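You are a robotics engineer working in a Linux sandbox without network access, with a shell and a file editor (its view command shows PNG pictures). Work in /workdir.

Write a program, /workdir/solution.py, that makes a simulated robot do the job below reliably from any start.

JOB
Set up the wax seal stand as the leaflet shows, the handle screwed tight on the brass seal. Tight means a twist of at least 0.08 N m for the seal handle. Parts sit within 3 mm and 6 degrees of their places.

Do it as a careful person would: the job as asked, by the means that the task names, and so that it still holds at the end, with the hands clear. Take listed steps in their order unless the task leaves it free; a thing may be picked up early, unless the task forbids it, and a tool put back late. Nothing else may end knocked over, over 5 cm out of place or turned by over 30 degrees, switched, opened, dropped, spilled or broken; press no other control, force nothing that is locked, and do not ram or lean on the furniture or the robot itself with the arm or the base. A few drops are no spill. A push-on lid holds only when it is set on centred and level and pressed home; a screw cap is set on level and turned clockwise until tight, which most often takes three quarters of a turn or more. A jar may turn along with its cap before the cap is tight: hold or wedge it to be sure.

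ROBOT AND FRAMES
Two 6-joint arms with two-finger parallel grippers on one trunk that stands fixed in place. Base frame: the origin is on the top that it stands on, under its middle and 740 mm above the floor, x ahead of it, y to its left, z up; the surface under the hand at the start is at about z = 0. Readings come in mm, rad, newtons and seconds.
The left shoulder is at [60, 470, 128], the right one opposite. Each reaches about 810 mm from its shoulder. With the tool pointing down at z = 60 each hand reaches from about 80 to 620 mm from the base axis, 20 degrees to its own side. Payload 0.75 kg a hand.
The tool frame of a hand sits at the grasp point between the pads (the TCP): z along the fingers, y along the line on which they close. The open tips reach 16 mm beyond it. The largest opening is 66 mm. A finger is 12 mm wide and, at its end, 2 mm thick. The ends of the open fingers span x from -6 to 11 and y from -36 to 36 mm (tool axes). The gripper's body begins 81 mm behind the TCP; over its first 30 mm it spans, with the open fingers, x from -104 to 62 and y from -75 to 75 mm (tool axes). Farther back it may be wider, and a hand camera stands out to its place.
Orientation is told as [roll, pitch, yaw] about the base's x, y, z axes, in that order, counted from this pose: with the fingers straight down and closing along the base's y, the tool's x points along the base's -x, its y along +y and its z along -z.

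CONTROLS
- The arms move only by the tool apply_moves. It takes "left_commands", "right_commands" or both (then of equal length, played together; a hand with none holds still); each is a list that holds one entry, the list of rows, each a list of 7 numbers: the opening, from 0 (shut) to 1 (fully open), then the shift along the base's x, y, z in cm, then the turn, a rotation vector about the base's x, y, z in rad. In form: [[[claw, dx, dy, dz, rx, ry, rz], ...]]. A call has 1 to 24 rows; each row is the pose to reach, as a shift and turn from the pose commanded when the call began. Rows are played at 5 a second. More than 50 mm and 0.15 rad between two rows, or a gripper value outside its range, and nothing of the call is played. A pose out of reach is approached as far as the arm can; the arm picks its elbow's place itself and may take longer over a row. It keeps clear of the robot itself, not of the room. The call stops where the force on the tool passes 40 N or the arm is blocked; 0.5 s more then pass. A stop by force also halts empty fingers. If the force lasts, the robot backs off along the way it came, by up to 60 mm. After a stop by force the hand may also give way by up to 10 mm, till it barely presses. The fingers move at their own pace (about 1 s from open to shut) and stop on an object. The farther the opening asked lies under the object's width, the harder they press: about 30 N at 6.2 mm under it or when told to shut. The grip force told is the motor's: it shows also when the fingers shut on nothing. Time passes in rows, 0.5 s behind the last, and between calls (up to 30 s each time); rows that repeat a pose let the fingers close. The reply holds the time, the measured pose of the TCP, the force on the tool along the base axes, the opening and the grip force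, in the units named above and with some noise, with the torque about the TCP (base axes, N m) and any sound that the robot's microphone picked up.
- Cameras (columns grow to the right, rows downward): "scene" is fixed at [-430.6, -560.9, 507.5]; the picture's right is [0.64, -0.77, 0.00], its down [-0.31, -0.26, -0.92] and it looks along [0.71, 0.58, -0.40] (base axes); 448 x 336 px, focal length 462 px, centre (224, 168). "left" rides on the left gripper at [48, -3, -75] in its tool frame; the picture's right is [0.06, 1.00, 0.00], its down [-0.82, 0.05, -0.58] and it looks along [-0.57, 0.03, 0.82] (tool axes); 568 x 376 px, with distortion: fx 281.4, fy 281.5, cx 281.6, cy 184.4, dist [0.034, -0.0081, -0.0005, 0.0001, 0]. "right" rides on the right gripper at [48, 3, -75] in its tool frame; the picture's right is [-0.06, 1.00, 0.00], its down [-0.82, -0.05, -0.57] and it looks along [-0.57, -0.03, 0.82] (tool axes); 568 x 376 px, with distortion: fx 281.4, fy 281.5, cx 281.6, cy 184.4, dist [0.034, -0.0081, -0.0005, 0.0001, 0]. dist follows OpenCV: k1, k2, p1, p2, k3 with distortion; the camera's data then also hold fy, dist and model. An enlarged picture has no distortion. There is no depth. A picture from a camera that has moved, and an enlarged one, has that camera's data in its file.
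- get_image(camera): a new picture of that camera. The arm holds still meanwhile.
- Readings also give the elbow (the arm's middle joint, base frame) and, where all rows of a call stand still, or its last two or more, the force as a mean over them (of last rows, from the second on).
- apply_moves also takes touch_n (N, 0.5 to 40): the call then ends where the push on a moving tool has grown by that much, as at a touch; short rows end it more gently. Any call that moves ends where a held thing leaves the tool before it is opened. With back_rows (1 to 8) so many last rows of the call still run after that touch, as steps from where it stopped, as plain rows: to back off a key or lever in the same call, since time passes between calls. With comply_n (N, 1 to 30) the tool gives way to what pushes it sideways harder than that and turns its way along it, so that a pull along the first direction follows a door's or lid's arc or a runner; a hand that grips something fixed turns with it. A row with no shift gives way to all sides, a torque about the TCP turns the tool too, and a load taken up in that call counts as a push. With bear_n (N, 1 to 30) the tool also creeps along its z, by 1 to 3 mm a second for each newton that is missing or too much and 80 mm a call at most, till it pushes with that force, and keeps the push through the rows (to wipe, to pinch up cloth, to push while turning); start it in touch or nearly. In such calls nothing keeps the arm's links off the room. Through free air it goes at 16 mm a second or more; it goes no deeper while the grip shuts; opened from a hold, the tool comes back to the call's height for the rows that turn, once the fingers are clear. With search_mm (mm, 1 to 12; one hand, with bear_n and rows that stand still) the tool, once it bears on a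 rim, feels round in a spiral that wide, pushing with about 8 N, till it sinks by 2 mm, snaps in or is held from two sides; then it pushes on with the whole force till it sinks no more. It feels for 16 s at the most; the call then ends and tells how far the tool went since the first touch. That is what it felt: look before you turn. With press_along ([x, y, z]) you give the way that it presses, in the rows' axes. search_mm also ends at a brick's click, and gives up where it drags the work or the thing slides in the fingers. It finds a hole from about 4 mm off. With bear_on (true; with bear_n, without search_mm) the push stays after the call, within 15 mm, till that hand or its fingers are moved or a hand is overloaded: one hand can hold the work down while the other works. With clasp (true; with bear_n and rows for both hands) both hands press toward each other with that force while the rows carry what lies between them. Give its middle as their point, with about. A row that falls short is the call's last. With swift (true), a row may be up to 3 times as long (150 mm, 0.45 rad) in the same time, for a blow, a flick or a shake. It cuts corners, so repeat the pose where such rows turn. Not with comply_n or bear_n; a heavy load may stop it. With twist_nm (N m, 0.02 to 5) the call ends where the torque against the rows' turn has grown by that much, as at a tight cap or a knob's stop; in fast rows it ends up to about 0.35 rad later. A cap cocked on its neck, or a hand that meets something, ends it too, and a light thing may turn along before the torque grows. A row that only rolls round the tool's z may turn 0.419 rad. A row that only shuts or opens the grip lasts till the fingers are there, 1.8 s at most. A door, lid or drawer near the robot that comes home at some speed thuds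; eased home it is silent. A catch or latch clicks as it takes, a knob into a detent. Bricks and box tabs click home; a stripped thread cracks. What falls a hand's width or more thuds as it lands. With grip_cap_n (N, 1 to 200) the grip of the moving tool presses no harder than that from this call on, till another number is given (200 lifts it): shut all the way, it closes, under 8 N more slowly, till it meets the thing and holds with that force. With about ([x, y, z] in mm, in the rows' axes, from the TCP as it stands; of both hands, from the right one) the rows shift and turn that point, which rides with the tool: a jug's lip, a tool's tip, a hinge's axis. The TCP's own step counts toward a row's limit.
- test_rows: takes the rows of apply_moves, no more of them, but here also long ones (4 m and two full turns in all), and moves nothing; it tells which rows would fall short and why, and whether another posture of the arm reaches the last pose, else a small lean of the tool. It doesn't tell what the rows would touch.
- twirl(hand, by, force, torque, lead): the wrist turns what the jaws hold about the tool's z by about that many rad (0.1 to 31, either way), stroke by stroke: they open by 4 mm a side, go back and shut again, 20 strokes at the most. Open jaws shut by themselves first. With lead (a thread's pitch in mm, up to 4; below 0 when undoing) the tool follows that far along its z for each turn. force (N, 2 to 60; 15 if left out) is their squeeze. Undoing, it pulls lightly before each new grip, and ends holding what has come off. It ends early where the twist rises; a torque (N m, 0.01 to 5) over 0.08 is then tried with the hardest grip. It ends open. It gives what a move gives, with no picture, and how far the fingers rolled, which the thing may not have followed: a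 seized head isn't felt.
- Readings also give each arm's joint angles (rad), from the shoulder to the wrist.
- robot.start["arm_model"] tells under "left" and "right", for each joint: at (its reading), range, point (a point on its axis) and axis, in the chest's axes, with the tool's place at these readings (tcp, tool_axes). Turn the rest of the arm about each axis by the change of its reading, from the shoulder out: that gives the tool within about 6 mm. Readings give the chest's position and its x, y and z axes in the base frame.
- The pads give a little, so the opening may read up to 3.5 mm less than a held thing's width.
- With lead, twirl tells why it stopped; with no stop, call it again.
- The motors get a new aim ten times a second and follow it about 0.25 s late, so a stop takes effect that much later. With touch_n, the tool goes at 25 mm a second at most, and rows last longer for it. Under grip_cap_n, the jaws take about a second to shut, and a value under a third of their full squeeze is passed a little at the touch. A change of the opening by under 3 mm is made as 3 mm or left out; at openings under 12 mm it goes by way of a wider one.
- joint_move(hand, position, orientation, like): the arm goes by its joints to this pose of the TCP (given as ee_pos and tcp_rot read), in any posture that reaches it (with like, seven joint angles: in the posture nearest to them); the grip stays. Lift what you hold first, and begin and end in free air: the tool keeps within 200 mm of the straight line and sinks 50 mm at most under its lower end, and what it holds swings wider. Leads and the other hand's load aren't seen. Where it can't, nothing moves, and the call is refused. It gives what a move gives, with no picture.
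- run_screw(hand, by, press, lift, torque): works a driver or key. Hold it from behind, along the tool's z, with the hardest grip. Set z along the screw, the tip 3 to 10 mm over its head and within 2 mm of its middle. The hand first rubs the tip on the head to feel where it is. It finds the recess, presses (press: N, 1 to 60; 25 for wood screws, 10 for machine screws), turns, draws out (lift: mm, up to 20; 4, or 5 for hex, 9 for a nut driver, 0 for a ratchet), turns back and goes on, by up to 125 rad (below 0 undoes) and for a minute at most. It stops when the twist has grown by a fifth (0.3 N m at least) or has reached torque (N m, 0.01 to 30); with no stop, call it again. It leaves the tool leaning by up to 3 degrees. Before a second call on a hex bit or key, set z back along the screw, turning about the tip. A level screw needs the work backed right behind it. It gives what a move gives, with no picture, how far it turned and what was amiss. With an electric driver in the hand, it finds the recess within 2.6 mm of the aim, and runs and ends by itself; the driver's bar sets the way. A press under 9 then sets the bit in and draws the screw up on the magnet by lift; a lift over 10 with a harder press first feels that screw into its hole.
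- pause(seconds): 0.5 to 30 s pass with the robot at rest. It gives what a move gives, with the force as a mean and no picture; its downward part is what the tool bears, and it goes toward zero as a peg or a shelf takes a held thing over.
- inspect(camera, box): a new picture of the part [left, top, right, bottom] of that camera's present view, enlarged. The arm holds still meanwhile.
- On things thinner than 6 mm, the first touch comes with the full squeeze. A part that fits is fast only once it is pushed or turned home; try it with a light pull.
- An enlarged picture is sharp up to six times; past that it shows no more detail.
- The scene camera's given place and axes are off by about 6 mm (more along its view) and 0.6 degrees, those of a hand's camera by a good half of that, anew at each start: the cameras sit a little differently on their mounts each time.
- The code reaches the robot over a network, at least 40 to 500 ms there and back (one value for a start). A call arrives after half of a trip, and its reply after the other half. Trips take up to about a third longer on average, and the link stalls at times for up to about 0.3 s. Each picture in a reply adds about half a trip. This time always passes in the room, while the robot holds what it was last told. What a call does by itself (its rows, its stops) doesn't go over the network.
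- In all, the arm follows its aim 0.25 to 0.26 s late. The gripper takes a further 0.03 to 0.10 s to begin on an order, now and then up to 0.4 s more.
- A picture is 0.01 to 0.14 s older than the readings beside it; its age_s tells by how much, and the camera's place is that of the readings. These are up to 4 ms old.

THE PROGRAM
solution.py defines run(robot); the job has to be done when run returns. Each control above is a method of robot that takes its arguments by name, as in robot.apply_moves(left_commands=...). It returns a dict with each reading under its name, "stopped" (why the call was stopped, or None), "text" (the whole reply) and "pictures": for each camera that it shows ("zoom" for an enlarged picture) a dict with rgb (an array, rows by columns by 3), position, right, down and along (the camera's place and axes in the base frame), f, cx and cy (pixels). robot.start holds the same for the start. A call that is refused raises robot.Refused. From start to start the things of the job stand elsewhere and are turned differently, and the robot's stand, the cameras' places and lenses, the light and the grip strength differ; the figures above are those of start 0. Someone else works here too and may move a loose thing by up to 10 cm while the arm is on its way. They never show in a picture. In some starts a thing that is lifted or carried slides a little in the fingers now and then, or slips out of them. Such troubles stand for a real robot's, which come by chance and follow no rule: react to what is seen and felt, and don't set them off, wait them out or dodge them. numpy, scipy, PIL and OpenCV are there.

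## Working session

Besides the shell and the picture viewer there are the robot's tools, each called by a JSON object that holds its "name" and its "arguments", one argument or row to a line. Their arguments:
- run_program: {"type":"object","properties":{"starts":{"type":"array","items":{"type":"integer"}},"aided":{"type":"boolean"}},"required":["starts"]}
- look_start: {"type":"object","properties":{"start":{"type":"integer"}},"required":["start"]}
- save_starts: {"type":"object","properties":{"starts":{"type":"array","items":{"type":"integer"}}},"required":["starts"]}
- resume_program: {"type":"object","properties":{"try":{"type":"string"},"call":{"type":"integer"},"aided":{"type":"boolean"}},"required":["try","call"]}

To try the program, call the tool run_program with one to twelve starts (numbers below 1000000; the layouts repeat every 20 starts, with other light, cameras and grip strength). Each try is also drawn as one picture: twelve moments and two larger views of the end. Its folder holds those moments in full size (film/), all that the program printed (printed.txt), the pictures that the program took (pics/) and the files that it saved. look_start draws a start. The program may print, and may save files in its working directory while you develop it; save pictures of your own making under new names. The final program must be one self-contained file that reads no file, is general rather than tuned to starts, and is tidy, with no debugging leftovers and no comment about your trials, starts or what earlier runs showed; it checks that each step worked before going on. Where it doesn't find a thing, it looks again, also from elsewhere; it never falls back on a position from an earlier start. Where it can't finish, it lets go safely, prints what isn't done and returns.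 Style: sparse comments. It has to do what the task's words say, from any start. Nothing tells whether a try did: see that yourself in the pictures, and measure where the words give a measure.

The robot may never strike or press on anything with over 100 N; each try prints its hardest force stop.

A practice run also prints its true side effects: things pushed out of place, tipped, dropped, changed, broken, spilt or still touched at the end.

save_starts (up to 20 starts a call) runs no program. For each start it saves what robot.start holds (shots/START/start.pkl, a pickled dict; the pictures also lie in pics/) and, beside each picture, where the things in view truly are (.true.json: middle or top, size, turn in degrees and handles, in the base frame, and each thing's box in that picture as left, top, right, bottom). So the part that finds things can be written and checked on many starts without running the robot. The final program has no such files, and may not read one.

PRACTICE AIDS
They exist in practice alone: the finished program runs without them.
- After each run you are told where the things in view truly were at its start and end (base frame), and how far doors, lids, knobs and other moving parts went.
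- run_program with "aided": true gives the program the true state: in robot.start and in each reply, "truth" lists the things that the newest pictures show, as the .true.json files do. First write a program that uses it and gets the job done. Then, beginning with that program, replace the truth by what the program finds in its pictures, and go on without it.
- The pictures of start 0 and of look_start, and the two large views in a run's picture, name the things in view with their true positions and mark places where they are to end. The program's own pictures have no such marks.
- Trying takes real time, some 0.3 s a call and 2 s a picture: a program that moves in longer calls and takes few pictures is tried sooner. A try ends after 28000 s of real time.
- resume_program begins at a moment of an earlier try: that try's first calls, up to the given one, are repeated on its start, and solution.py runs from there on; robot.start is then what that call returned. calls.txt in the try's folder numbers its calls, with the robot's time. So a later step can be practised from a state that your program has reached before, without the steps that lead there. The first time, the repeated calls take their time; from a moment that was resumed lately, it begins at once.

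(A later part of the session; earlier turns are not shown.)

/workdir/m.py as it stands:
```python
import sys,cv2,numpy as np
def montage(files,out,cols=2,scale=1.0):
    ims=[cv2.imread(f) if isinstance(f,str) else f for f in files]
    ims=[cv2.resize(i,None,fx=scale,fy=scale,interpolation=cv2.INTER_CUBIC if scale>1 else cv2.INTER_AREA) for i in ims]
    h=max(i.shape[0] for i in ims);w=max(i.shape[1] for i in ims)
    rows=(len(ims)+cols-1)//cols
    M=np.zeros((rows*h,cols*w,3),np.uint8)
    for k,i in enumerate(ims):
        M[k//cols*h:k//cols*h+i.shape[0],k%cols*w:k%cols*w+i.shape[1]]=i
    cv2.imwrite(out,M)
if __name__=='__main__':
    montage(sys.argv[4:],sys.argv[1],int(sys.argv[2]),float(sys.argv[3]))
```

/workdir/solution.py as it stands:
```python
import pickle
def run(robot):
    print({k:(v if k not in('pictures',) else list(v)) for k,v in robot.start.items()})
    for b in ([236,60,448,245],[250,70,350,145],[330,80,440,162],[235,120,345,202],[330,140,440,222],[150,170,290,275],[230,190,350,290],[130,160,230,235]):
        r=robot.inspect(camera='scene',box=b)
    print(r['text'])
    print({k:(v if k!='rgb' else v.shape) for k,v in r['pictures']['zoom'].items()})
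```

View /workdir/v/a.png

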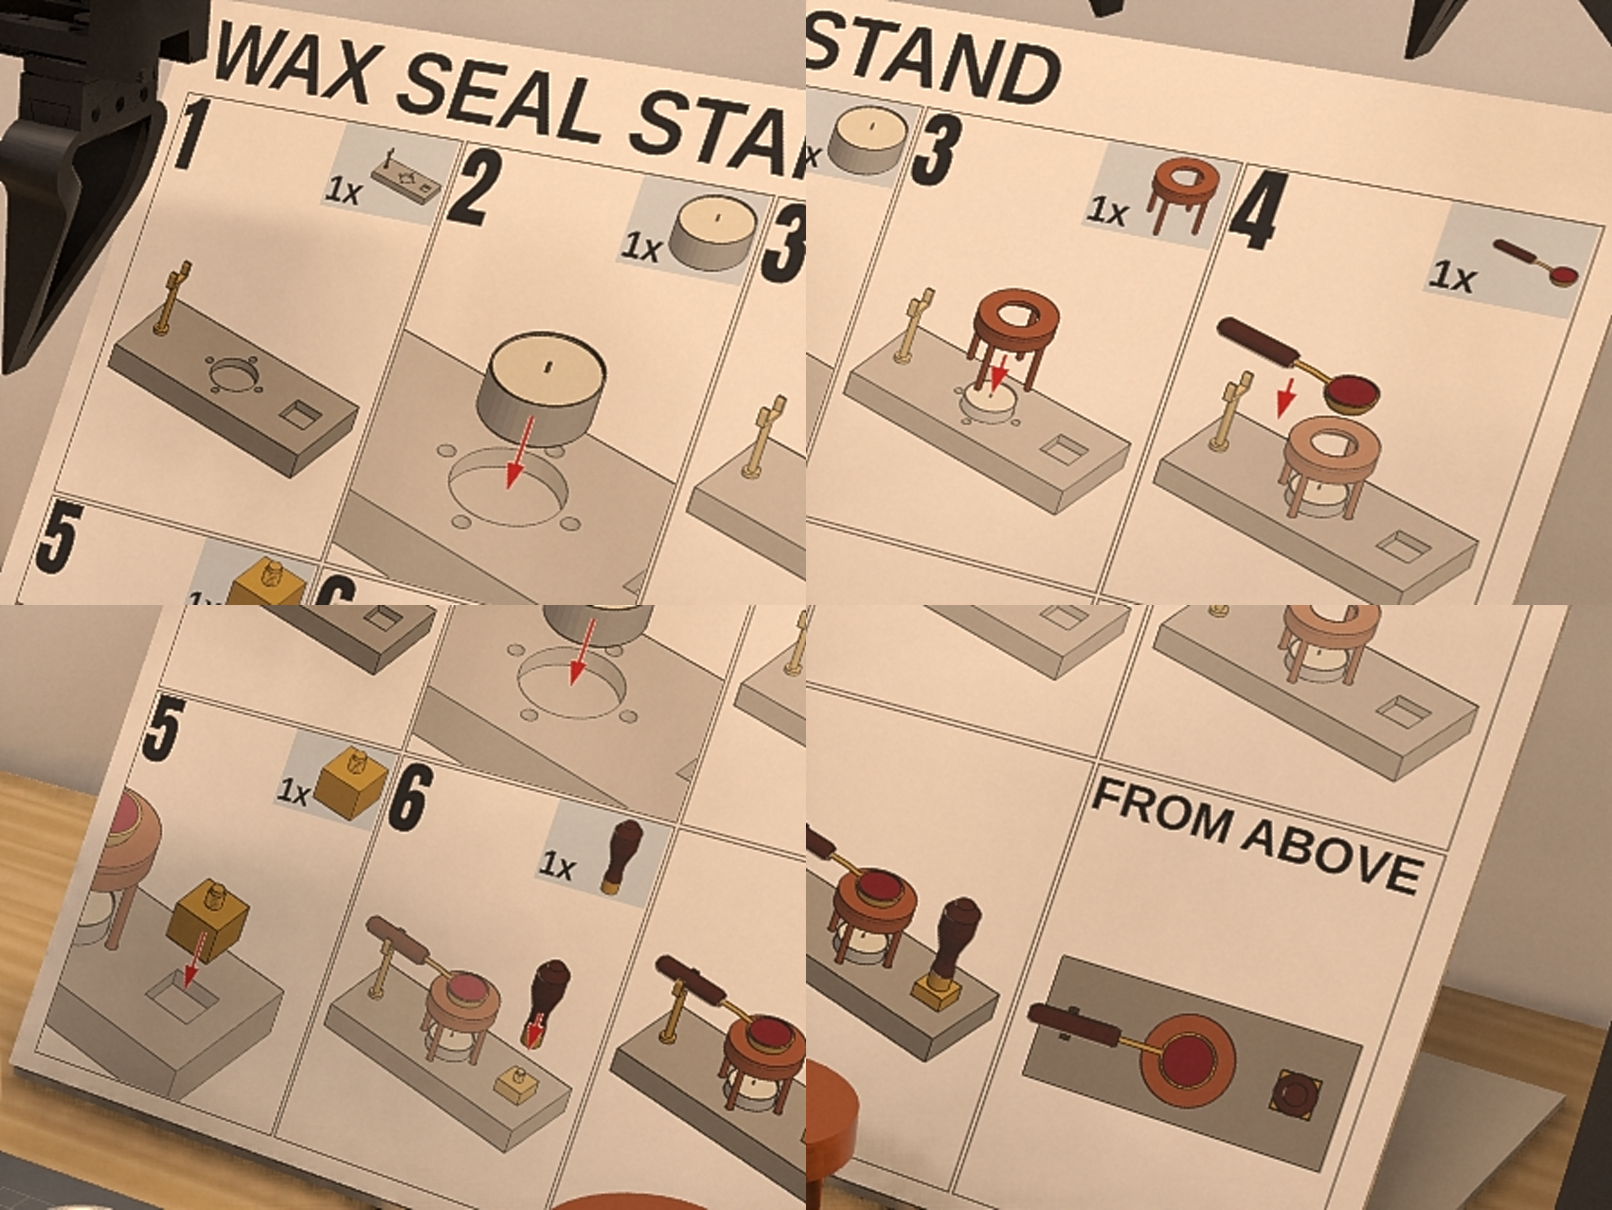

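View /workdir/v/b.png

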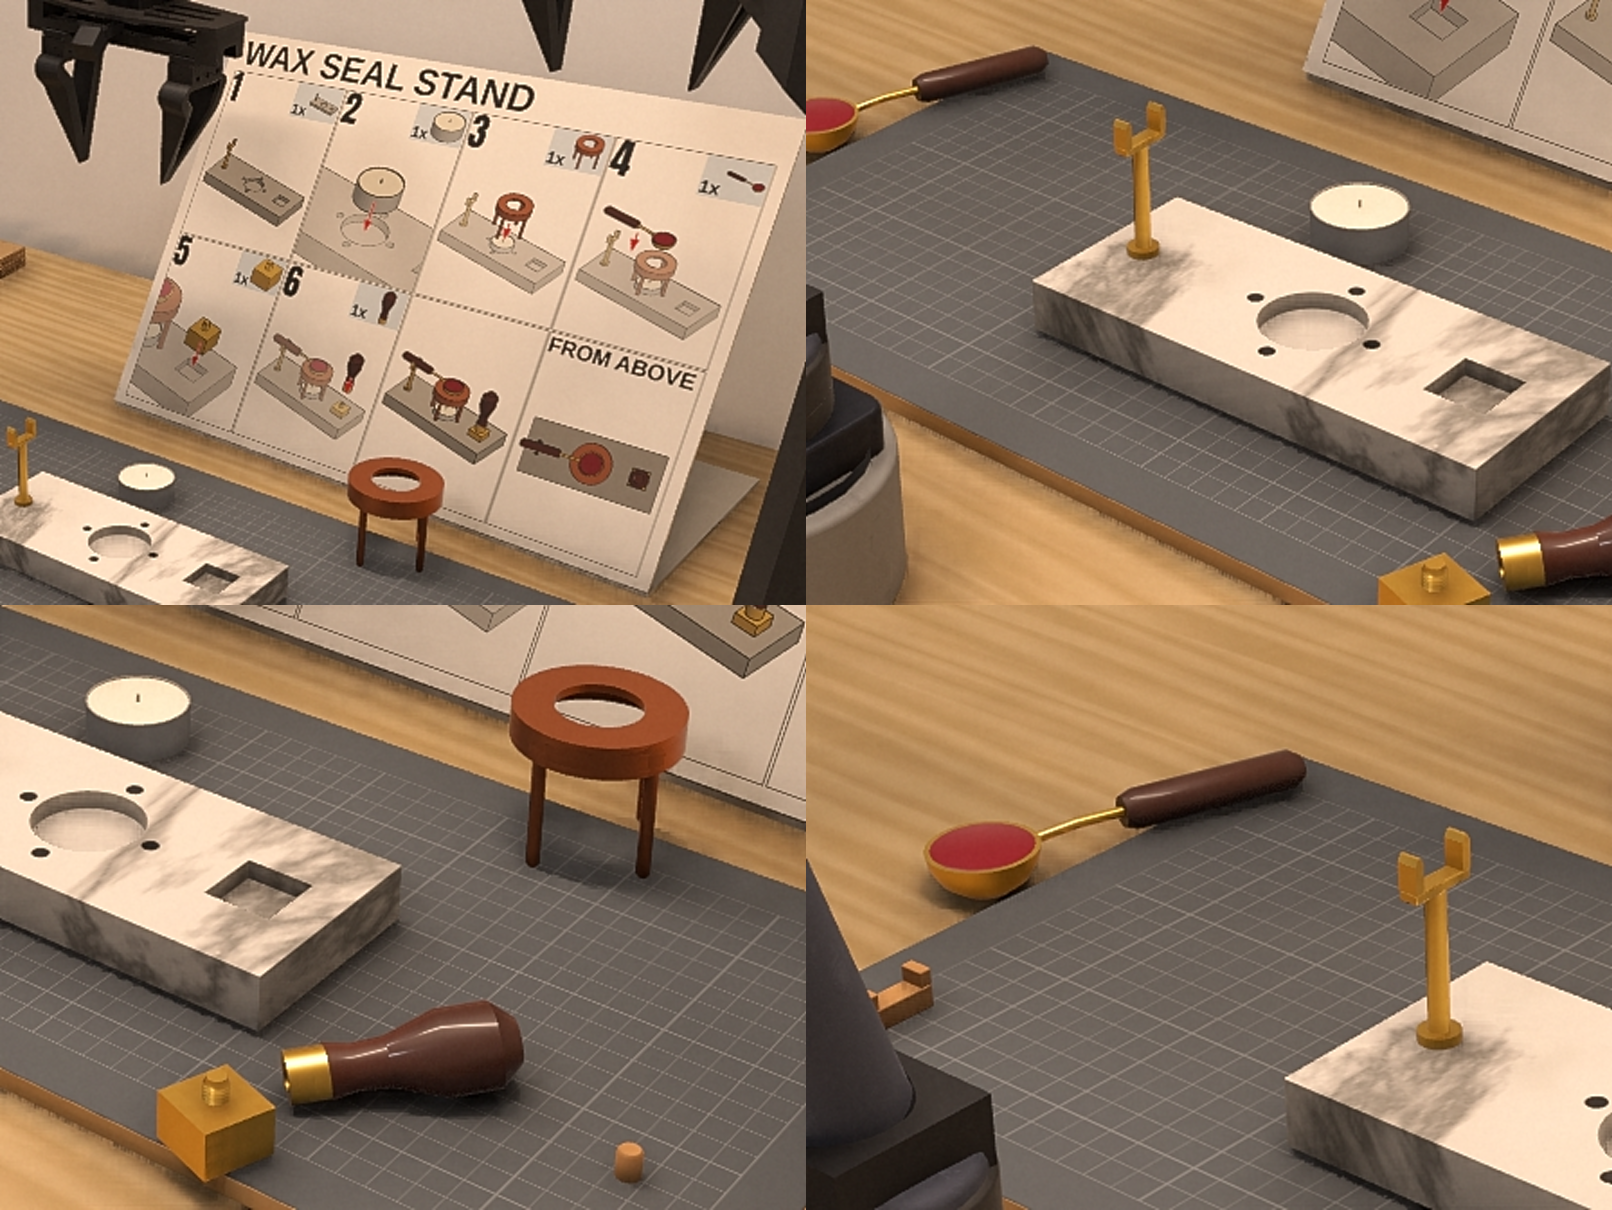

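```bash
cd /workdir; python3 m.py v/a.png 4 1.0 $(for i in 0 1 2 3 4 5 6 7 8 9 10 11; do echo shots/$i/pics/000_scene.png; done); python3 m.py v/b.png 4 1.0 $(for i in 12 13 14 15 16 17 18 19; do echo shots/$i/pics/000_scene.png; done)
python3 - <<'E'
import json,pickle
for s in range(20):
    T={}
    for c in('scene','left','right'):
        for t in json.load(open(f'shots/{s}/pics/000_{c}.true.json'))['things']: T[t['name']]=t
    st=pickle.load(open(f'shots/{s}/start.pkl','rb'))
    print(s,st['left_ee_pos'],st['right_ee_pos'],st['pictures']['scene']['position'],st['pictures']['scene']['f'], st['chest position'])
    for n,t in T.items(): print('    ',n,t['centre'],t['size'],t['yaw'],t['tilt'],t['foot_top_z'])
E
```

```text
0 [351.9, 40.5, 224.5] [280.3, -311.1, 350.1] [-430.6 -560.9  507.5] 461.6 [-0.3, -0.1, 128.0]
     tea light [281.0, -31.0, 15.0] [38.0, 38.0, 14.0] 124.0 0 [8.0, 23.0]
     wax stove [317.0, -195.0, 35.0] [58.0, 58.0, 53.0] -108.0 0 [8.0, 61.0]
     melting spoon [261.0, 190.0, 11.0] [122.0, 35.0, 20.0] 158.0 1 [0.0, 22.0]
     brass seal [103.0, -192.0, 21.0] [24.0, 24.0, 25.0] 160.0 0 [8.0, 33.0]
     seal handle [158.0, -219.0, 20.0] [26.0, 26.0, 69.0] 135.0 84 [3.0, 36.0]
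     wax seal stand leaflet [481.0, -130.0, 133.0] [420.0, 193.0, 265.0] -92.0 0 [0.0, 265.0]
     marble stand [195.0, -75.0, 47.0] [192.0, 80.0, 79.0] -90.0 0 [8.0, 87.0]
     wax seal board [215.0, -75.0, 10.0] [520.0, 240.0, 20.0] -90.0 0 [0.0, 20.0]
     jute twine [530.0, -505.0, 37.0] [50.0, 50.0, 74.0] 90.0 0 [0.0, 74.0]
1 [354.2, 222.6, 226.5] [325.3, -140.9, 225.8] [-235.6  673.4  399.3] 461.6 [-0.0, -0.0, 128.1]
     tea light [334.0, 185.0, 15.0] [38.0, 38.0, 14.0] -46.0 0 [8.0, 23.0]
     wax stove [357.0, 35.0, 35.0] [58.0, 58.0, 53.0] -45.0 0 [8.0, 61.0]
     melting spoon [170.0, 222.0, 14.0] [122.0, 35.0, 20.0] 7.0 7 [-3.0, 31.0]
     brass seal [132.0, -231.0, 17.0] [24.0, 24.0, 25.0] -123.0 19 [0.0, 34.0]
     seal handle [226.0, -133.0, 20.0] [26.0, 26.0, 69.0] -179.0 84 [3.0, 36.0]
     wax seal stand leaflet [526.0, -28.0, 133.0] [420.0, 193.0, 265.0] -89.0 0 [0.0, 265.0]
     marble stand [245.0, 25.0, 47.0] [192.0, 80.0, 79.0] -90.0 0 [8.0, 87.0]
     wax seal board [265.0, 25.0, 10.0] [520.0, 240.0, 20.0] -90.0 0 [0.0, 20.0]
     jute twine [580.0, -405.0, 37.0] [50.0, 50.0, 74.0] 90.0 0 [0.0, 74.0]
     envelope pack [570.0, 515.0, 10.0] [162.0, 114.0, 20.0] -83.0 0 [0.0, 20.0]
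2 [347.4, 70.5, 224.3] [361.6, -211.0, 226.3] [-634.3  854.6  424.3] 461.6 [0.1, 0.1, 127.8]
     tea light [306.0, 90.0, 15.0] [38.0, 38.0, 14.0] 148.0 0 [8.0, 23.0]
     wax stove [301.0, -110.0, 35.0] [58.0, 58.0, 53.0] 121.0 0 [8.0, 61.0]
     melting spoon [155.0, 246.0, 15.0] [122.0, 35.0, 20.0] 25.0 4 [1.0, 30.0]
     brass seal [107.0, -220.0, 21.0] [24.0, 24.0, 25.0] 28.0 0 [8.0, 33.0]
     seal handle [276.0, -206.0, 20.0] [26.0, 26.0, 69.0] 94.0 84 [3.0, 36.0]
     wax seal stand leaflet [484.0, 8.0, 133.0] [420.0, 193.0, 265.0] -94.0 0 [0.0, 265.0]
     marble stand [195.0, 25.0, 47.0] [192.0, 80.0, 79.0] -90.0 0 [8.0, 87.0]
     wax seal board [215.0, 25.0, 10.0] [520.0, 240.0, 20.0] -90.0 0 [0.0, 20.0]
     jute twine [530.0, -405.0, 37.0] [50.0, 50.0, 74.0] 90.0 0 [0.0, 74.0]
3 [341.3, 96.3, 264.1] [330.7, -256.6, 289.4] [-326.1  623.2  472.4] 454.4 [-0.0, -0.0, 128.2]
     tea light [290.0, 8.0, 15.0] [38.0, 38.0, 14.0] -75.0 0 [8.0, 23.0]
     wax stove [281.0, -138.0, 35.0] [58.0, 58.0, 53.0] 162.0 0 [8.0, 61.0]
     melting spoon [241.0, 254.0, 15.0] [122.0, 35.0, 20.0] 14.0 4 [1.0, 30.0]
     brass seal [125.0, -185.0, 21.0] [24.0, 24.0, 25.0] -173.0 0 [8.0, 33.0]
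     seal handle [300.0, -233.0, 17.0] [26.0, 26.0, 69.0] -90.0 74 [-7.0, 41.0]
     wax seal stand leaflet [480.0, 91.0, 133.0] [420.0, 193.0, 265.0] -86.0 0 [0.0, 265.0]
     marble stand [195.0, 25.0, 47.0] [192.0, 80.0, 79.0] -90.0 0 [8.0, 87.0]
     wax seal board [215.0, 25.0, 10.0] [520.0, 240.0, 20.0] -90.0 0 [0.0, 20.0]
     jute twine [530.0, -405.0, 37.0] [50.0, 50.0, 74.0] 90.0 0 [0.0, 74.0]
4 [289.9, 21.2, 224.3] [356.7, -283.7, 267.9] [-333.8  579.6  384.3] 439.7 [-0.0, 0.0, 127.8]
     tea light [256.0, 159.0, 15.0] [38.0, 38.0, 14.0] -71.0 0 [8.0, 23.0]
     wax stove [357.0, -197.0, 35.0] [58.0, 58.0, 53.0] 124.0 0 [8.0, 61.0]
     melting spoon [140.0, 169.0, 12.0] [122.0, 35.0, 20.0] -74.0 9 [-8.0, 32.0]
     brass seal [151.0, -242.0, 21.0] [24.0, 24.0, 25.0] 65.0 0 [8.0, 33.0]
     seal handle [161.0, -193.0, 19.0] [26.0, 26.0, 69.0] -178.0 84 [1.0, 38.0]
     marble stand [245.0, -25.0, 47.0] [192.0, 80.0, 79.0] -90.0 0 [8.0, 87.0]
     wax seal board [265.0, -25.0, 10.0] [520.0, 240.0, 20.0] -90.0 0 [0.0, 20.0]
     wax seal stand leaflet [524.0, 43.0, 133.0] [420.0, 193.0, 265.0] -87.0 0 [0.0, 265.0]
     jute twine [580.0, -455.0, 37.0] [50.0, 50.0, 74.0] 90.0 0 [0.0, 74.0]
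5 [350.3, 54.4, 223.8] [404.0, -340.9, 251.4] [-193.6  602.7  363.4] 461.6 [-0.1, 0.1, 128.0]
     tea light [327.0, 71.0, 15.0] [38.0, 38.0, 14.0] 165.0 0 [8.0, 23.0]
     wax stove [359.0, -58.0, 35.0] [58.0, 58.0, 53.0] 161.0 0 [8.0, 61.0]
     melting spoon [198.0, 142.0, 15.0] [122.0, 35.0, 20.0] 180.0 4 [1.0, 30.0]
     brass seal [232.0, -211.0, 21.0] [24.0, 24.0, 25.0] -25.0 0 [8.0, 33.0]
     seal handle [285.0, -343.0, 17.0] [26.0, 26.0, 69.0] -84.0 74 [-7.0, 41.0]
     marble stand [245.0, -75.0, 47.0] [192.0, 80.0, 79.0] -90.0 0 [8.0, 87.0]
     wax seal board [265.0, -75.0, 10.0] [520.0, 240.0, 20.0] -90.0 0 [0.0, 20.0]
     wax seal stand leaflet [541.0, -165.0, 133.0] [420.0, 193.0, 265.0] -97.0 0 [0.0, 265.0]
     jute twine [580.0, -505.0, 37.0] [50.0, 50.0, 74.0] 90.0 0 [0.0, 74.0]
6 [292.2, 343.1, 323.2] [288.0, -32.7, 247.3] [-326.9  706.5  465.5] 461.6 [0.0, -0.1, 128.2]
     tea light [344.0, 138.0, 15.0] [38.0, 38.0, 14.0] 166.0 0 [8.0, 23.0]
     wax stove [367.0, 25.0, 35.0] [58.0, 58.0, 53.0] -9.0 0 [8.0, 61.0]
     melting spoon [264.0, 290.0, 11.0] [122.0, 35.0, 20.0] 161.0 1 [0.0, 22.0]
     brass seal [152.0, 124.0, 21.0] [24.0, 24.0, 25.0] 175.0 0 [8.0, 33.0]
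     seal handle [176.0, -10.0, 20.0] [26.0, 26.0, 69.0] 67.0 84 [3.0, 36.0]
     marble stand [245.0, 25.0, 47.0] [192.0, 80.0, 79.0] -90.0 0 [8.0, 87.0]
     wax seal board [265.0, 25.0, 10.0] [520.0, 240.0, 20.0] -90.0 0 [0.0, 20.0]
     wax seal stand leaflet [521.0, -5.0, 133.0] [420.0, 193.0, 265.0] -92.0 0 [0.0, 265.0]
7 [324.3, 142.6, 225.8] [327.9, -134.5, 251.7] [-32.2 766.6 437.4] 418.4 [0.1, 0.1, 128.1]
     tea light [265.0, 135.0, 15.0] [38.0, 38.0, 14.0] 14.0 0 [8.0, 23.0]
     wax stove [310.0, 57.0, 35.0] [58.0, 58.0, 53.0] 27.0 0 [8.0, 61.0]
     melting spoon [106.0, 125.0, 15.0] [122.0, 35.0, 20.0] -86.0 4 [1.0, 30.0]
     brass seal [124.0, -55.0, 21.0] [24.0, 24.0, 25.0] 166.0 0 [8.0, 33.0]
     seal handle [105.0, -250.0, 19.0] [26.0, 26.0, 69.0] 7.0 84 [3.0, 36.0]
     wax seal stand leaflet [505.0, 73.0, 133.0] [420.0, 193.0, 265.0] -91.0 0 [0.0, 265.0]
     marble stand [195.0, -25.0, 47.0] [192.0, 80.0, 79.0] -90.0 0 [8.0, 87.0]
     wax seal board [215.0, -25.0, 10.0] [520.0, 240.0, 20.0] -90.0 0 [0.0, 20.0]
     envelope pack [520.0, 465.0, 10.0] [162.0, 114.0, 20.0] -83.0 0 [0.0, 20.0]
     jute twine [530.0, -455.0, 37.0] [50.0, 50.0, 74.0] 90.0 0 [0.0, 74.0]
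8 [273.0, 226.5, 307.7] [352.7, -36.2, 223.9] [-434.6  940.   569.2] 461.6 [0.1, 0.1, 127.9]
     tea light [211.0, 230.0, 15.0] [38.0, 38.0, 14.0] -34.0 0 [8.0, 23.0]
     wax stove [295.0, 29.0, 35.0] [58.0, 58.0, 53.0] -71.0 0 [8.0, 61.0]
     melting spoon [121.0, 265.0, 14.0] [122.0, 35.0, 20.0] -84.0 7 [-4.0, 31.0]
     brass seal [124.0, -45.0, 21.0] [24.0, 24.0, 25.0] 139.0 0 [8.0, 33.0]
     seal handle [130.0, -195.0, 20.0] [26.0, 26.0, 69.0] -64.0 84 [3.0, 36.0]
     wax seal stand leaflet [481.0, 107.0, 133.0] [420.0, 193.0, 265.0] -82.0 0 [0.0, 265.0]
     marble stand [195.0, 25.0, 47.0] [192.0, 80.0, 79.0] -90.0 0 [8.0, 87.0]
     wax seal board [215.0, 25.0, 10.0] [520.0, 240.0, 20.0] -90.0 0 [0.0, 20.0]
9 [280.9, 73.6, 278.9] [349.1, -229.8, 225.9] [-514.7  808.7  517.3] 461.6 [0.1, 0.2, 128.0]
     tea light [290.0, 191.0, 15.0] [38.0, 38.0, 14.0] 78.0 0 [8.0, 23.0]
     wax stove [331.0, -54.0, 35.0] [58.0, 58.0, 53.0] -1.0 0 [8.0, 61.0]
     melting spoon [170.0, 168.0, 15.0] [122.0, 35.0, 20.0] -77.0 4 [1.0, 30.0]
     brass seal [192.0, -243.0, 21.0] [24.0, 24.0, 25.0] 115.0 0 [8.0, 33.0]
     seal handle [264.0, -268.0, 20.0] [26.0, 26.0, 69.0] 0.0 84 [3.0, 36.0]
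     marble stand [195.0, -25.0, 47.0] [192.0, 80.0, 79.0] -90.0 0 [8.0, 87.0]
     wax seal stand leaflet [499.0, 14.0, 133.0] [420.0, 193.0, 265.0] -85.0 0 [0.0, 265.0]
     wax seal board [215.0, -25.0, 10.0] [520.0, 240.0, 20.0] -90.0 0 [0.0, 20.0]
     jute twine [530.0, -455.0, 37.0] [50.0, 50.0, 74.0] 90.0 0 [0.0, 74.0]
10 [323.9, 144.4, 253.5] [333.1, -120.1, 225.3] [-277.2  744.2  470.1] 461.6 [0.2, -0.1, 128.0]
     tea light [233.0, 233.0, 15.0] [38.0, 38.0, 14.0] -117.0 0 [8.0, 23.0]
     wax stove [299.0, -62.0, 35.0] [58.0, 58.0, 53.0] 71.0 0 [8.0, 61.0]
     melting spoon [77.0, 245.0, 12.0] [122.0, 35.0, 20.0] 38.0 9 [-8.0, 32.0]
     brass seal [271.0, -232.0, 21.0] [24.0, 24.0, 25.0] -155.0 0 [8.0, 33.0]
     seal handle [96.0, -65.0, 18.0] [26.0, 26.0, 69.0] 66.0 101 [-7.0, 43.0]
     wax seal stand leaflet [469.0, 151.0, 133.0] [420.0, 193.0, 265.0] -93.0 0 [0.0, 265.0]
     marble stand [195.0, 25.0, 47.0] [192.0, 80.0, 79.0] -90.0 0 [8.0, 87.0]
     wax seal board [215.0, 25.0, 10.0] [520.0, 240.0, 20.0] -90.0 0 [0.0, 20.0]
     jute twine [530.0, -405.0, 37.0] [50.0, 50.0, 74.0] 90.0 0 [0.0, 74.0]
11 [270.3, 106.0, 282.8] [307.7, -175.2, 247.2] [-251.1  627.9  467. ] 461.6 [-0.1, 0.0, 128.0]
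     tea light [369.0, -92.0, 15.0] [38.0, 38.0, 14.0] -30.0 0 [8.0, 23.0]
     wax stove [341.0, -221.0, 35.0] [58.0, 58.0, 53.0] -157.0 0 [8.0, 61.0]
     melting spoon [357.0, 219.0, 11.0] [122.0, 35.0, 20.0] 5.0 1 [0.0, 22.0]
     brass seal [162.0, 113.0, 21.0] [24.0, 24.0, 25.0] -104.0 0 [8.0, 33.0]
     seal handle [238.0, -200.0, 20.0] [26.0, 26.0, 69.0] -27.0 84 [3.0, 36.0]
     marble stand [245.0, -25.0, 47.0] [192.0, 80.0, 79.0] -90.0 0 [8.0, 87.0]
     wax seal board [265.0, -25.0, 10.0] [520.0, 240.0, 20.0] -90.0 0 [0.0, 20.0]
     wax seal stand leaflet [545.0, -77.0, 133.0] [420.0, 193.0, 265.0] -91.0 0 [0.0, 265.0]
12 [324.1, 144.8, 267.8] [313.4, -164.9, 226.2] [-205.6  667.2  446. ] 461.6 [-0.1, -0.1, 128.0]
     tea light [345.0, 136.0, 15.0] [38.0, 38.0, 14.0] 127.0 0 [8.0, 23.0]
     wax stove [336.0, -160.0, 35.0] [58.0, 58.0, 53.0] 177.0 0 [8.0, 61.0]
     melting spoon [194.0, 218.0, 13.0] [122.0, 35.0, 20.0] -85.0 9 [-6.0, 33.0]
     brass seal [170.0, -23.0, 21.0] [24.0, 24.0, 25.0] 79.0 0 [8.0, 33.0]
     seal handle [161.0, -227.0, 20.0] [26.0, 26.0, 69.0] -109.0 84 [3.0, 36.0]
     marble stand [245.0, -25.0, 47.0] [192.0, 80.0, 79.0] -90.0 0 [8.0, 87.0]
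     wax seal board [265.0, -25.0, 10.0] [520.0, 240.0, 20.0] -90.0 0 [0.0, 20.0]
     wax seal stand leaflet [525.0, -35.0, 133.0] [420.0, 193.0, 265.0] -85.0 0 [0.0, 265.0]
     jute twine [580.0, -455.0, 37.0] [50.0, 50.0, 74.0] 90.0 0 [0.0, 74.0]
13 [328.8, 132.7, 275.9] [306.2, -178.2, 263.8] [102.9 802.1 325.4] 450.2 [-0.0, 0.0, 127.9]
     tea light [402.0, 180.0, 15.0] [38.0, 38.0, 14.0] -72.0 0 [8.0, 23.0]
     wax stove [304.0, -147.0, 35.0] [58.0, 58.0, 53.0] 41.0 0 [8.0, 61.0]
     melting spoon [242.0, 246.0, 15.0] [122.0, 35.0, 20.0] 87.0 4 [1.0, 30.0]
     brass seal [254.0, -250.0, 16.0] [24.0, 24.0, 25.0] 74.0 26 [0.0, 33.0]
     seal handle [193.0, -151.0, 16.0] [26.0, 26.0, 69.0] -126.0 98 [-3.0, 36.0]
     marble stand [295.0, 25.0, 47.0] [192.0, 80.0, 79.0] -90.0 0 [8.0, 87.0]
     wax seal board [315.0, 25.0, 10.0] [520.0, 240.0, 20.0] -90.0 0 [0.0, 20.0]
     wax seal stand leaflet [604.0, -34.0, 133.0] [420.0, 193.0, 265.0] -90.0 0 [0.0, 265.0]
14 [328.0, 134.9, 226.2] [323.7, -145.4, 264.3] [-191.8  737.9  482.6] 435.2 [-0.1, 0.1, 128.0]
     tea light [298.0, 97.0, 15.0] [38.0, 38.0, 14.0] 177.0 0 [8.0, 23.0]
     wax stove [298.0, -86.0, 35.0] [58.0, 58.0, 53.0] -18.0 0 [8.0, 61.0]
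     melting spoon [91.0, 231.0, 11.0] [122.0, 35.0, 20.0] -125.0 1 [0.0, 22.0]
     brass seal [117.0, -133.0, 21.0] [24.0, 24.0, 25.0] 107.0 0 [8.0, 33.0]
     seal handle [28.0, -265.0, 12.0] [26.0, 26.0, 69.0] -123.0 84 [-10.0, 33.0]
     wax seal stand leaflet [479.0, 112.0, 133.0] [420.0, 193.0, 265.0] -90.0 0 [0.0, 265.0]
     marble stand [195.0, 25.0, 47.0] [192.0, 80.0, 79.0] -90.0 0 [8.0, 87.0]
     wax seal board [215.0, 25.0, 10.0] [520.0, 240.0, 20.0] -90.0 0 [0.0, 20.0]
     jute twine [530.0, -405.0, 37.0] [50.0, 50.0, 74.0] 90.0 0 [0.0, 74.0]
15 [334.6, 117.3, 225.4] [307.5, -176.0, 291.1] [-273.3  621.3  358.1] 447.1 [-0.0, 0.1, 128.0]
     tea light [297.0, -58.0, 15.0] [38.0, 38.0, 14.0] -164.0 0 [8.0, 23.0]
     wax stove [314.0, 100.0, 35.0] [58.0, 58.0, 53.0] 67.0 0 [8.0, 61.0]
     melting spoon [159.0, 222.0, 15.0] [122.0, 35.0, 20.0] -18.0 4 [1.0, 30.0]
     brass seal [214.0, -249.0, 16.0] [24.0, 24.0, 25.0] -68.0 28 [0.0, 33.0]
     seal handle [131.0, -179.0, 20.0] [26.0, 26.0, 69.0] 111.0 84 [3.0, 36.0]
     wax seal stand leaflet [514.0, 16.0, 133.0] [420.0, 193.0, 265.0] -90.0 0 [0.0, 265.0]
     marble stand [195.0, 25.0, 47.0] [192.0, 80.0, 79.0] -90.0 0 [8.0, 87.0]
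     wax seal board [215.0, 25.0, 10.0] [520.0, 240.0, 20.0] -90.0 0 [0.0, 20.0]
     jute twine [530.0, -405.0, 37.0] [50.0, 50.0, 74.0] 90.0 0 [0.0, 74.0]
16 [326.0, 138.6, 226.1] [314.6, -163.9, 258.3] [-294.1  677.4  511.1] 461.6 [-0.1, -0.2, 128.0]
     tea light [345.0, 88.0, 15.0] [38.0, 38.0, 14.0] -19.0 0 [8.0, 23.0]
     wax stove [262.0, -151.0, 35.0] [58.0, 58.0, 53.0] 156.0 0 [8.0, 61.0]
     melting spoon [246.0, 306.0, 12.0] [122.0, 35.0, 20.0] -85.0 9 [-8.0, 32.0]
     brass seal [147.0, -187.0, 21.0] [24.0, 24.0, 25.0] -3.0 0 [8.0, 33.0]
     seal handle [342.0, -214.0, 19.0] [26.0, 26.0, 69.0] -96.0 82 [2.0, 37.0]
     marble stand [245.0, 25.0, 47.0] [192.0, 80.0, 79.0] -90.0 0 [8.0, 87.0]
     wax seal board [265.0, 25.0, 10.0] [520.0, 240.0, 20.0] -90.0 0 [0.0, 20.0]
     wax seal stand leaflet [535.0, -5.0, 133.0] [420.0, 193.0, 265.0] -94.0 0 [0.0, 265.0]
     jute twine [580.0, -405.0, 37.0] [50.0, 50.0, 74.0] 90.0 0 [0.0, 74.0]
17 [349.6, 60.2, 224.5] [311.1, -168.3, 249.5] [-895.4 1148.7  593.4] 461.6 [0.0, 0.1, 128.2]
     tea light [338.0, 5.0, 14.0] [38.0, 38.0, 14.0] 94.0 27 [-1.0, 30.0]
     wax stove [294.0, -75.0, 35.0] [58.0, 58.0, 53.0] -167.0 0 [8.0, 61.0]
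     melting spoon [86.0, 197.0, 12.0] [122.0, 35.0, 20.0] -17.0 9 [-8.0, 32.0]
     brass seal [175.0, -152.0, 21.0] [24.0, 24.0, 25.0] -17.0 0 [8.0, 33.0]
     wax seal stand leaflet [492.0, -61.0, 133.0] [420.0, 193.0, 265.0] -89.0 0 [0.0, 265.0]
     marble stand [195.0, -25.0, 47.0] [192.0, 80.0, 79.0] -90.0 0 [8.0, 87.0]
     wax seal board [215.0, -25.0, 10.0] [520.0, 240.0, 20.0] -90.0 0 [0.0, 20.0]
     jute twine [530.0, -455.0, 37.0] [50.0, 50.0, 74.0] 90.0 0 [0.0, 74.0]
18 [396.1, 469.6, 222.0] [436.5, -381.0, 227.0] [-285.6  696.2  564.9] 399.3 [0.0, -0.1, 127.9]
     tea light [422.0, 127.0, 15.0] [38.0, 38.0, 14.0] -105.0 0 [8.0, 23.0]
     wax stove [417.0, -291.0, 35.0] [58.0, 58.0, 53.0] -27.0 0 [8.0, 61.0]
     melting spoon [256.0, 81.0, 15.0] [122.0, 35.0, 20.0] -179.0 4 [1.0, 30.0]
     brass seal [291.0, -245.0, 21.0] [24.0, 24.0, 25.0] 4.0 0 [8.0, 33.0]
     seal handle [287.0, -413.0, 12.0] [26.0, 26.0, 69.0] -138.0 84 [-8.0, 31.0]
     jute twine [630.0, -505.0, 37.0] [50.0, 50.0, 74.0] 90.0 0 [0.0, 74.0]
     envelope pack [620.0, 415.0, 10.0] [162.0, 114.0, 20.0] -83.0 0 [0.0, 20.0]
     wax seal stand leaflet [575.0, -127.0, 133.0] [420.0, 193.0, 265.0] -91.0 0 [0.0, 265.0]
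     marble stand [295.0, -75.0, 47.0] [192.0, 80.0, 79.0] -90.0 0 [8.0, 87.0]
     wax seal board [315.0, -75.0, 10.0] [520.0, 240.0, 20.0] -90.0 0 [0.0, 20.0]
19 [350.8, 51.4, 225.0] [281.7, -215.3, 326.6] [-234.5  661.2  469.1] 461.6 [-0.2, -0.0, 128.0]
     tea light [374.0, 1.0, 15.0] [38.0, 38.0, 14.0] 173.0 0 [8.0, 23.0]
     wax stove [272.0, -212.0, 35.0] [58.0, 58.0, 53.0] -146.0 0 [8.0, 61.0]
     melting spoon [215.0, 223.0, 15.0] [122.0, 35.0, 20.0] 165.0 4 [1.0, 30.0]
     brass seal [147.0, -163.0, 21.0] [24.0, 24.0, 25.0] 148.0 0 [8.0, 33.0]
     seal handle [366.0, -271.0, 20.0] [26.0, 26.0, 69.0] -166.0 84 [3.0, 36.0]
     marble stand [245.0, -25.0, 47.0] [192.0, 80.0, 79.0] -90.0 0 [8.0, 87.0]
     wax seal board [265.0, -25.0, 10.0] [520.0, 240.0, 20.0] -90.0 0 [0.0, 20.0]
     wax seal stand leaflet [553.0, -113.0, 133.0] [420.0, 193.0, 265.0] -91.0 0 [0.0, 265.0]
```

View /workdir/v/a.png

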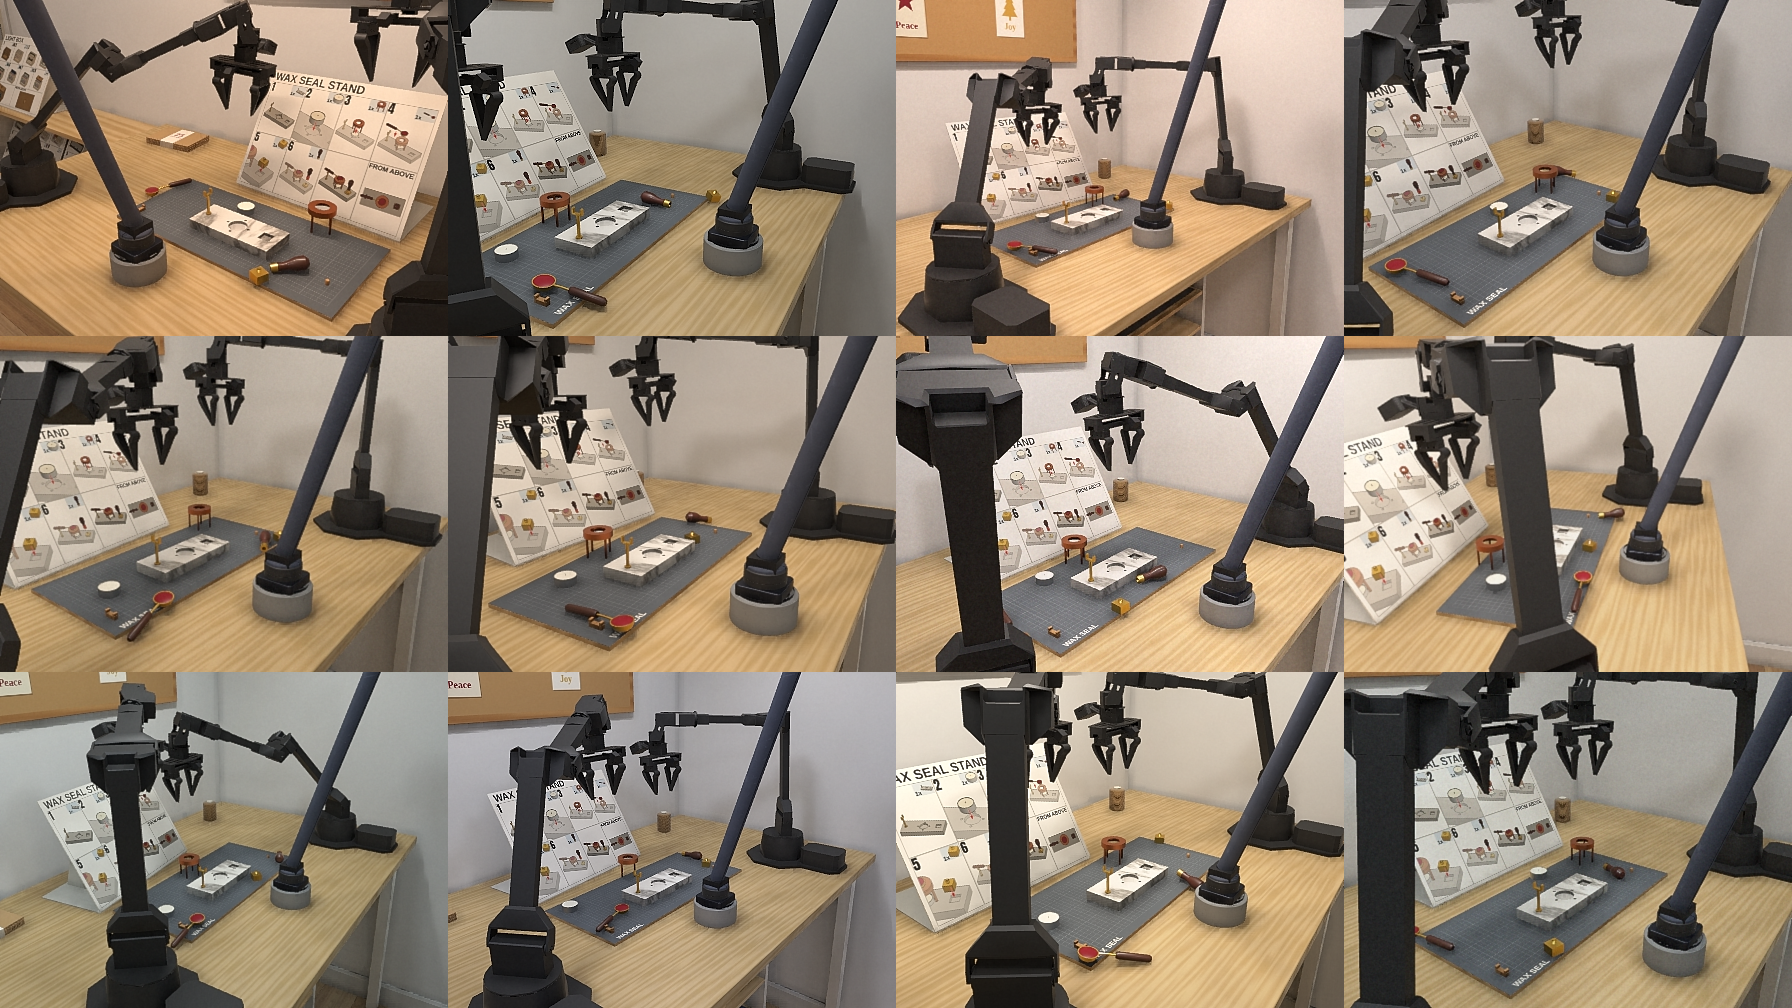

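View /workdir/v/b.png

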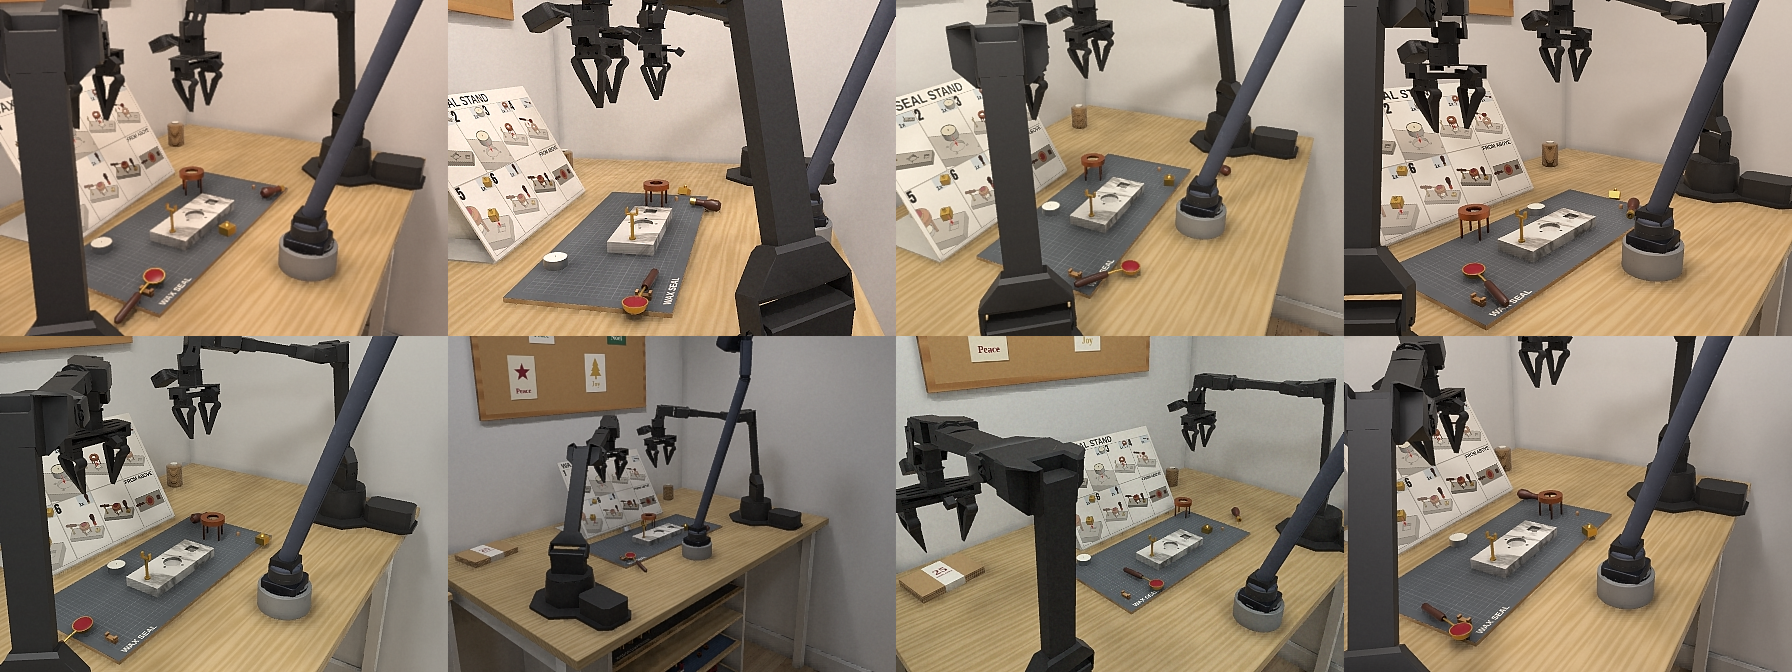

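```bash
cd /workdir; cat > base.py <<'E'
import pickle, time
import numpy as np, cv2
from scipy.spatial.transform import Rotation as Rot
DOWN=np.diag([-1.,1,-1])
def rv(v): return Rot.from_rotvec(v).as_matrix()
def vec(R): return Rot.from_matrix(R).as_rotvec()
def ori(yaw,tilt=0):
    return rv([0,0,np.radians(yaw)])@rv([0,np.radians(tilt),0])@DOWN
class Bot:
    def __init__(s,robot):
        s.r=robot; s.last=robot.start; s.claw={'left':1.,'right':1.}; s.log=[]
    def pose(s,h):
        return np.array(s.last[h+'_ee_pos']), Rot.from_euler('xyz',s.last[h+'_tcp_rot']).as_matrix()@DOWN
    def rel(s,h,d,w=(0,0,0),claw=None,hold=1,step=30,**k):
        d=np.array(d,float);w=np.array(w,float)
        if claw is not None: s.claw[h]=claw
        n=int(max(1,np.ceil(np.linalg.norm(d)/step),np.ceil(np.linalg.norm(w)/.14)))
        rows=[[s.claw[h],*(d*min(1,i/n)/10),*(w*min(1,i/n))] for i in range(1,min(24,n+hold)+1)]
        s.last=s.r.apply_moves(**{h+'_commands':[[list(map(float,r)) for r in rows]]},**k)
        if s.last['stopped']: print('STOP',s.last['stopped'])
        return s.last
    def go(s,h,p,R,n=2,**k):
        for i in range(n):
            p0,R0=s.pose(h)
            s.rel(h,np.array(p)-p0,vec(R@R0.T),**k)
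            p0,R0=s.pose(h)
            print('go',h,i,(p0-p).round(1),np.degrees(vec(R0@R.T)).round(1),s.last[h+'_ft_force'])
    def shot(s,h,box=None,tag=''):
        r=s.r.get_image(camera=h) if box is None else s.r.inspect(camera=h,box=box)
        pic=r['pictures'][h if box is None else 'zoom']
        s.log.append(dict(h=h,pic=pic,tag=tag,read={k:v for k,v in s.last.items() if k!='pictures'}))
        return pic
    def save(s): pickle.dump(s.log,open('log.pkl','wb'))
E
cat base.py > solution.py; cat >> solution.py <<'E'
def run(robot):
    b=Bot(robot)
    t=time.time()
    b.go('left',[250,200,230],ori(0),3)
    print(time.time()-t, b.last.keys(), b.last['pictures'].keys(), b.last['text'])
    b.go('right',[200,-150,220],ori(45,25),3)
    r=robot.get_image(camera='right'); print(r.keys(), r['text'])
    b.shot('right')
    b.go('right',[180,-75,160],ori(90,25),3); b.shot('right')
    b.go('right',[180,-75,90],ori(0,25),3); b.shot('right'); b.shot('right',[140,0,424,188])
    b.go('right',[190,-140,70],ori(0,0),3); b.shot('right'); b.shot('right',[140,0,424,188])
    for ax in range(3):
      for sg in (1,-1):
        out=[]
        p0=b.pose('right')[0]
        for i in range(6):
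            d=np.zeros(3);d[ax]=sg
            b.rel('right',d); out.append((b.pose('right')[0]-p0).round(1).tolist())
        print(ax,sg,out)
    b.go('right',[140,-205,70],ori(0,15),2); b.shot('right'); b.shot('right',[140,0,424,188])
    b.go('right',[140,-205,120],ori(0,15),1)
    b.go('right',[310,-195,110],ori(0,15),2); b.shot('right'); b.shot('right',[140,0,424,188])
    b.go('left',[250,190,90],ori(-90,20),2); b.shot('left'); b.shot('left',[140,0,424,188])
    b.shot('scene')
    b.save()
E
```

```text
(no output)
```

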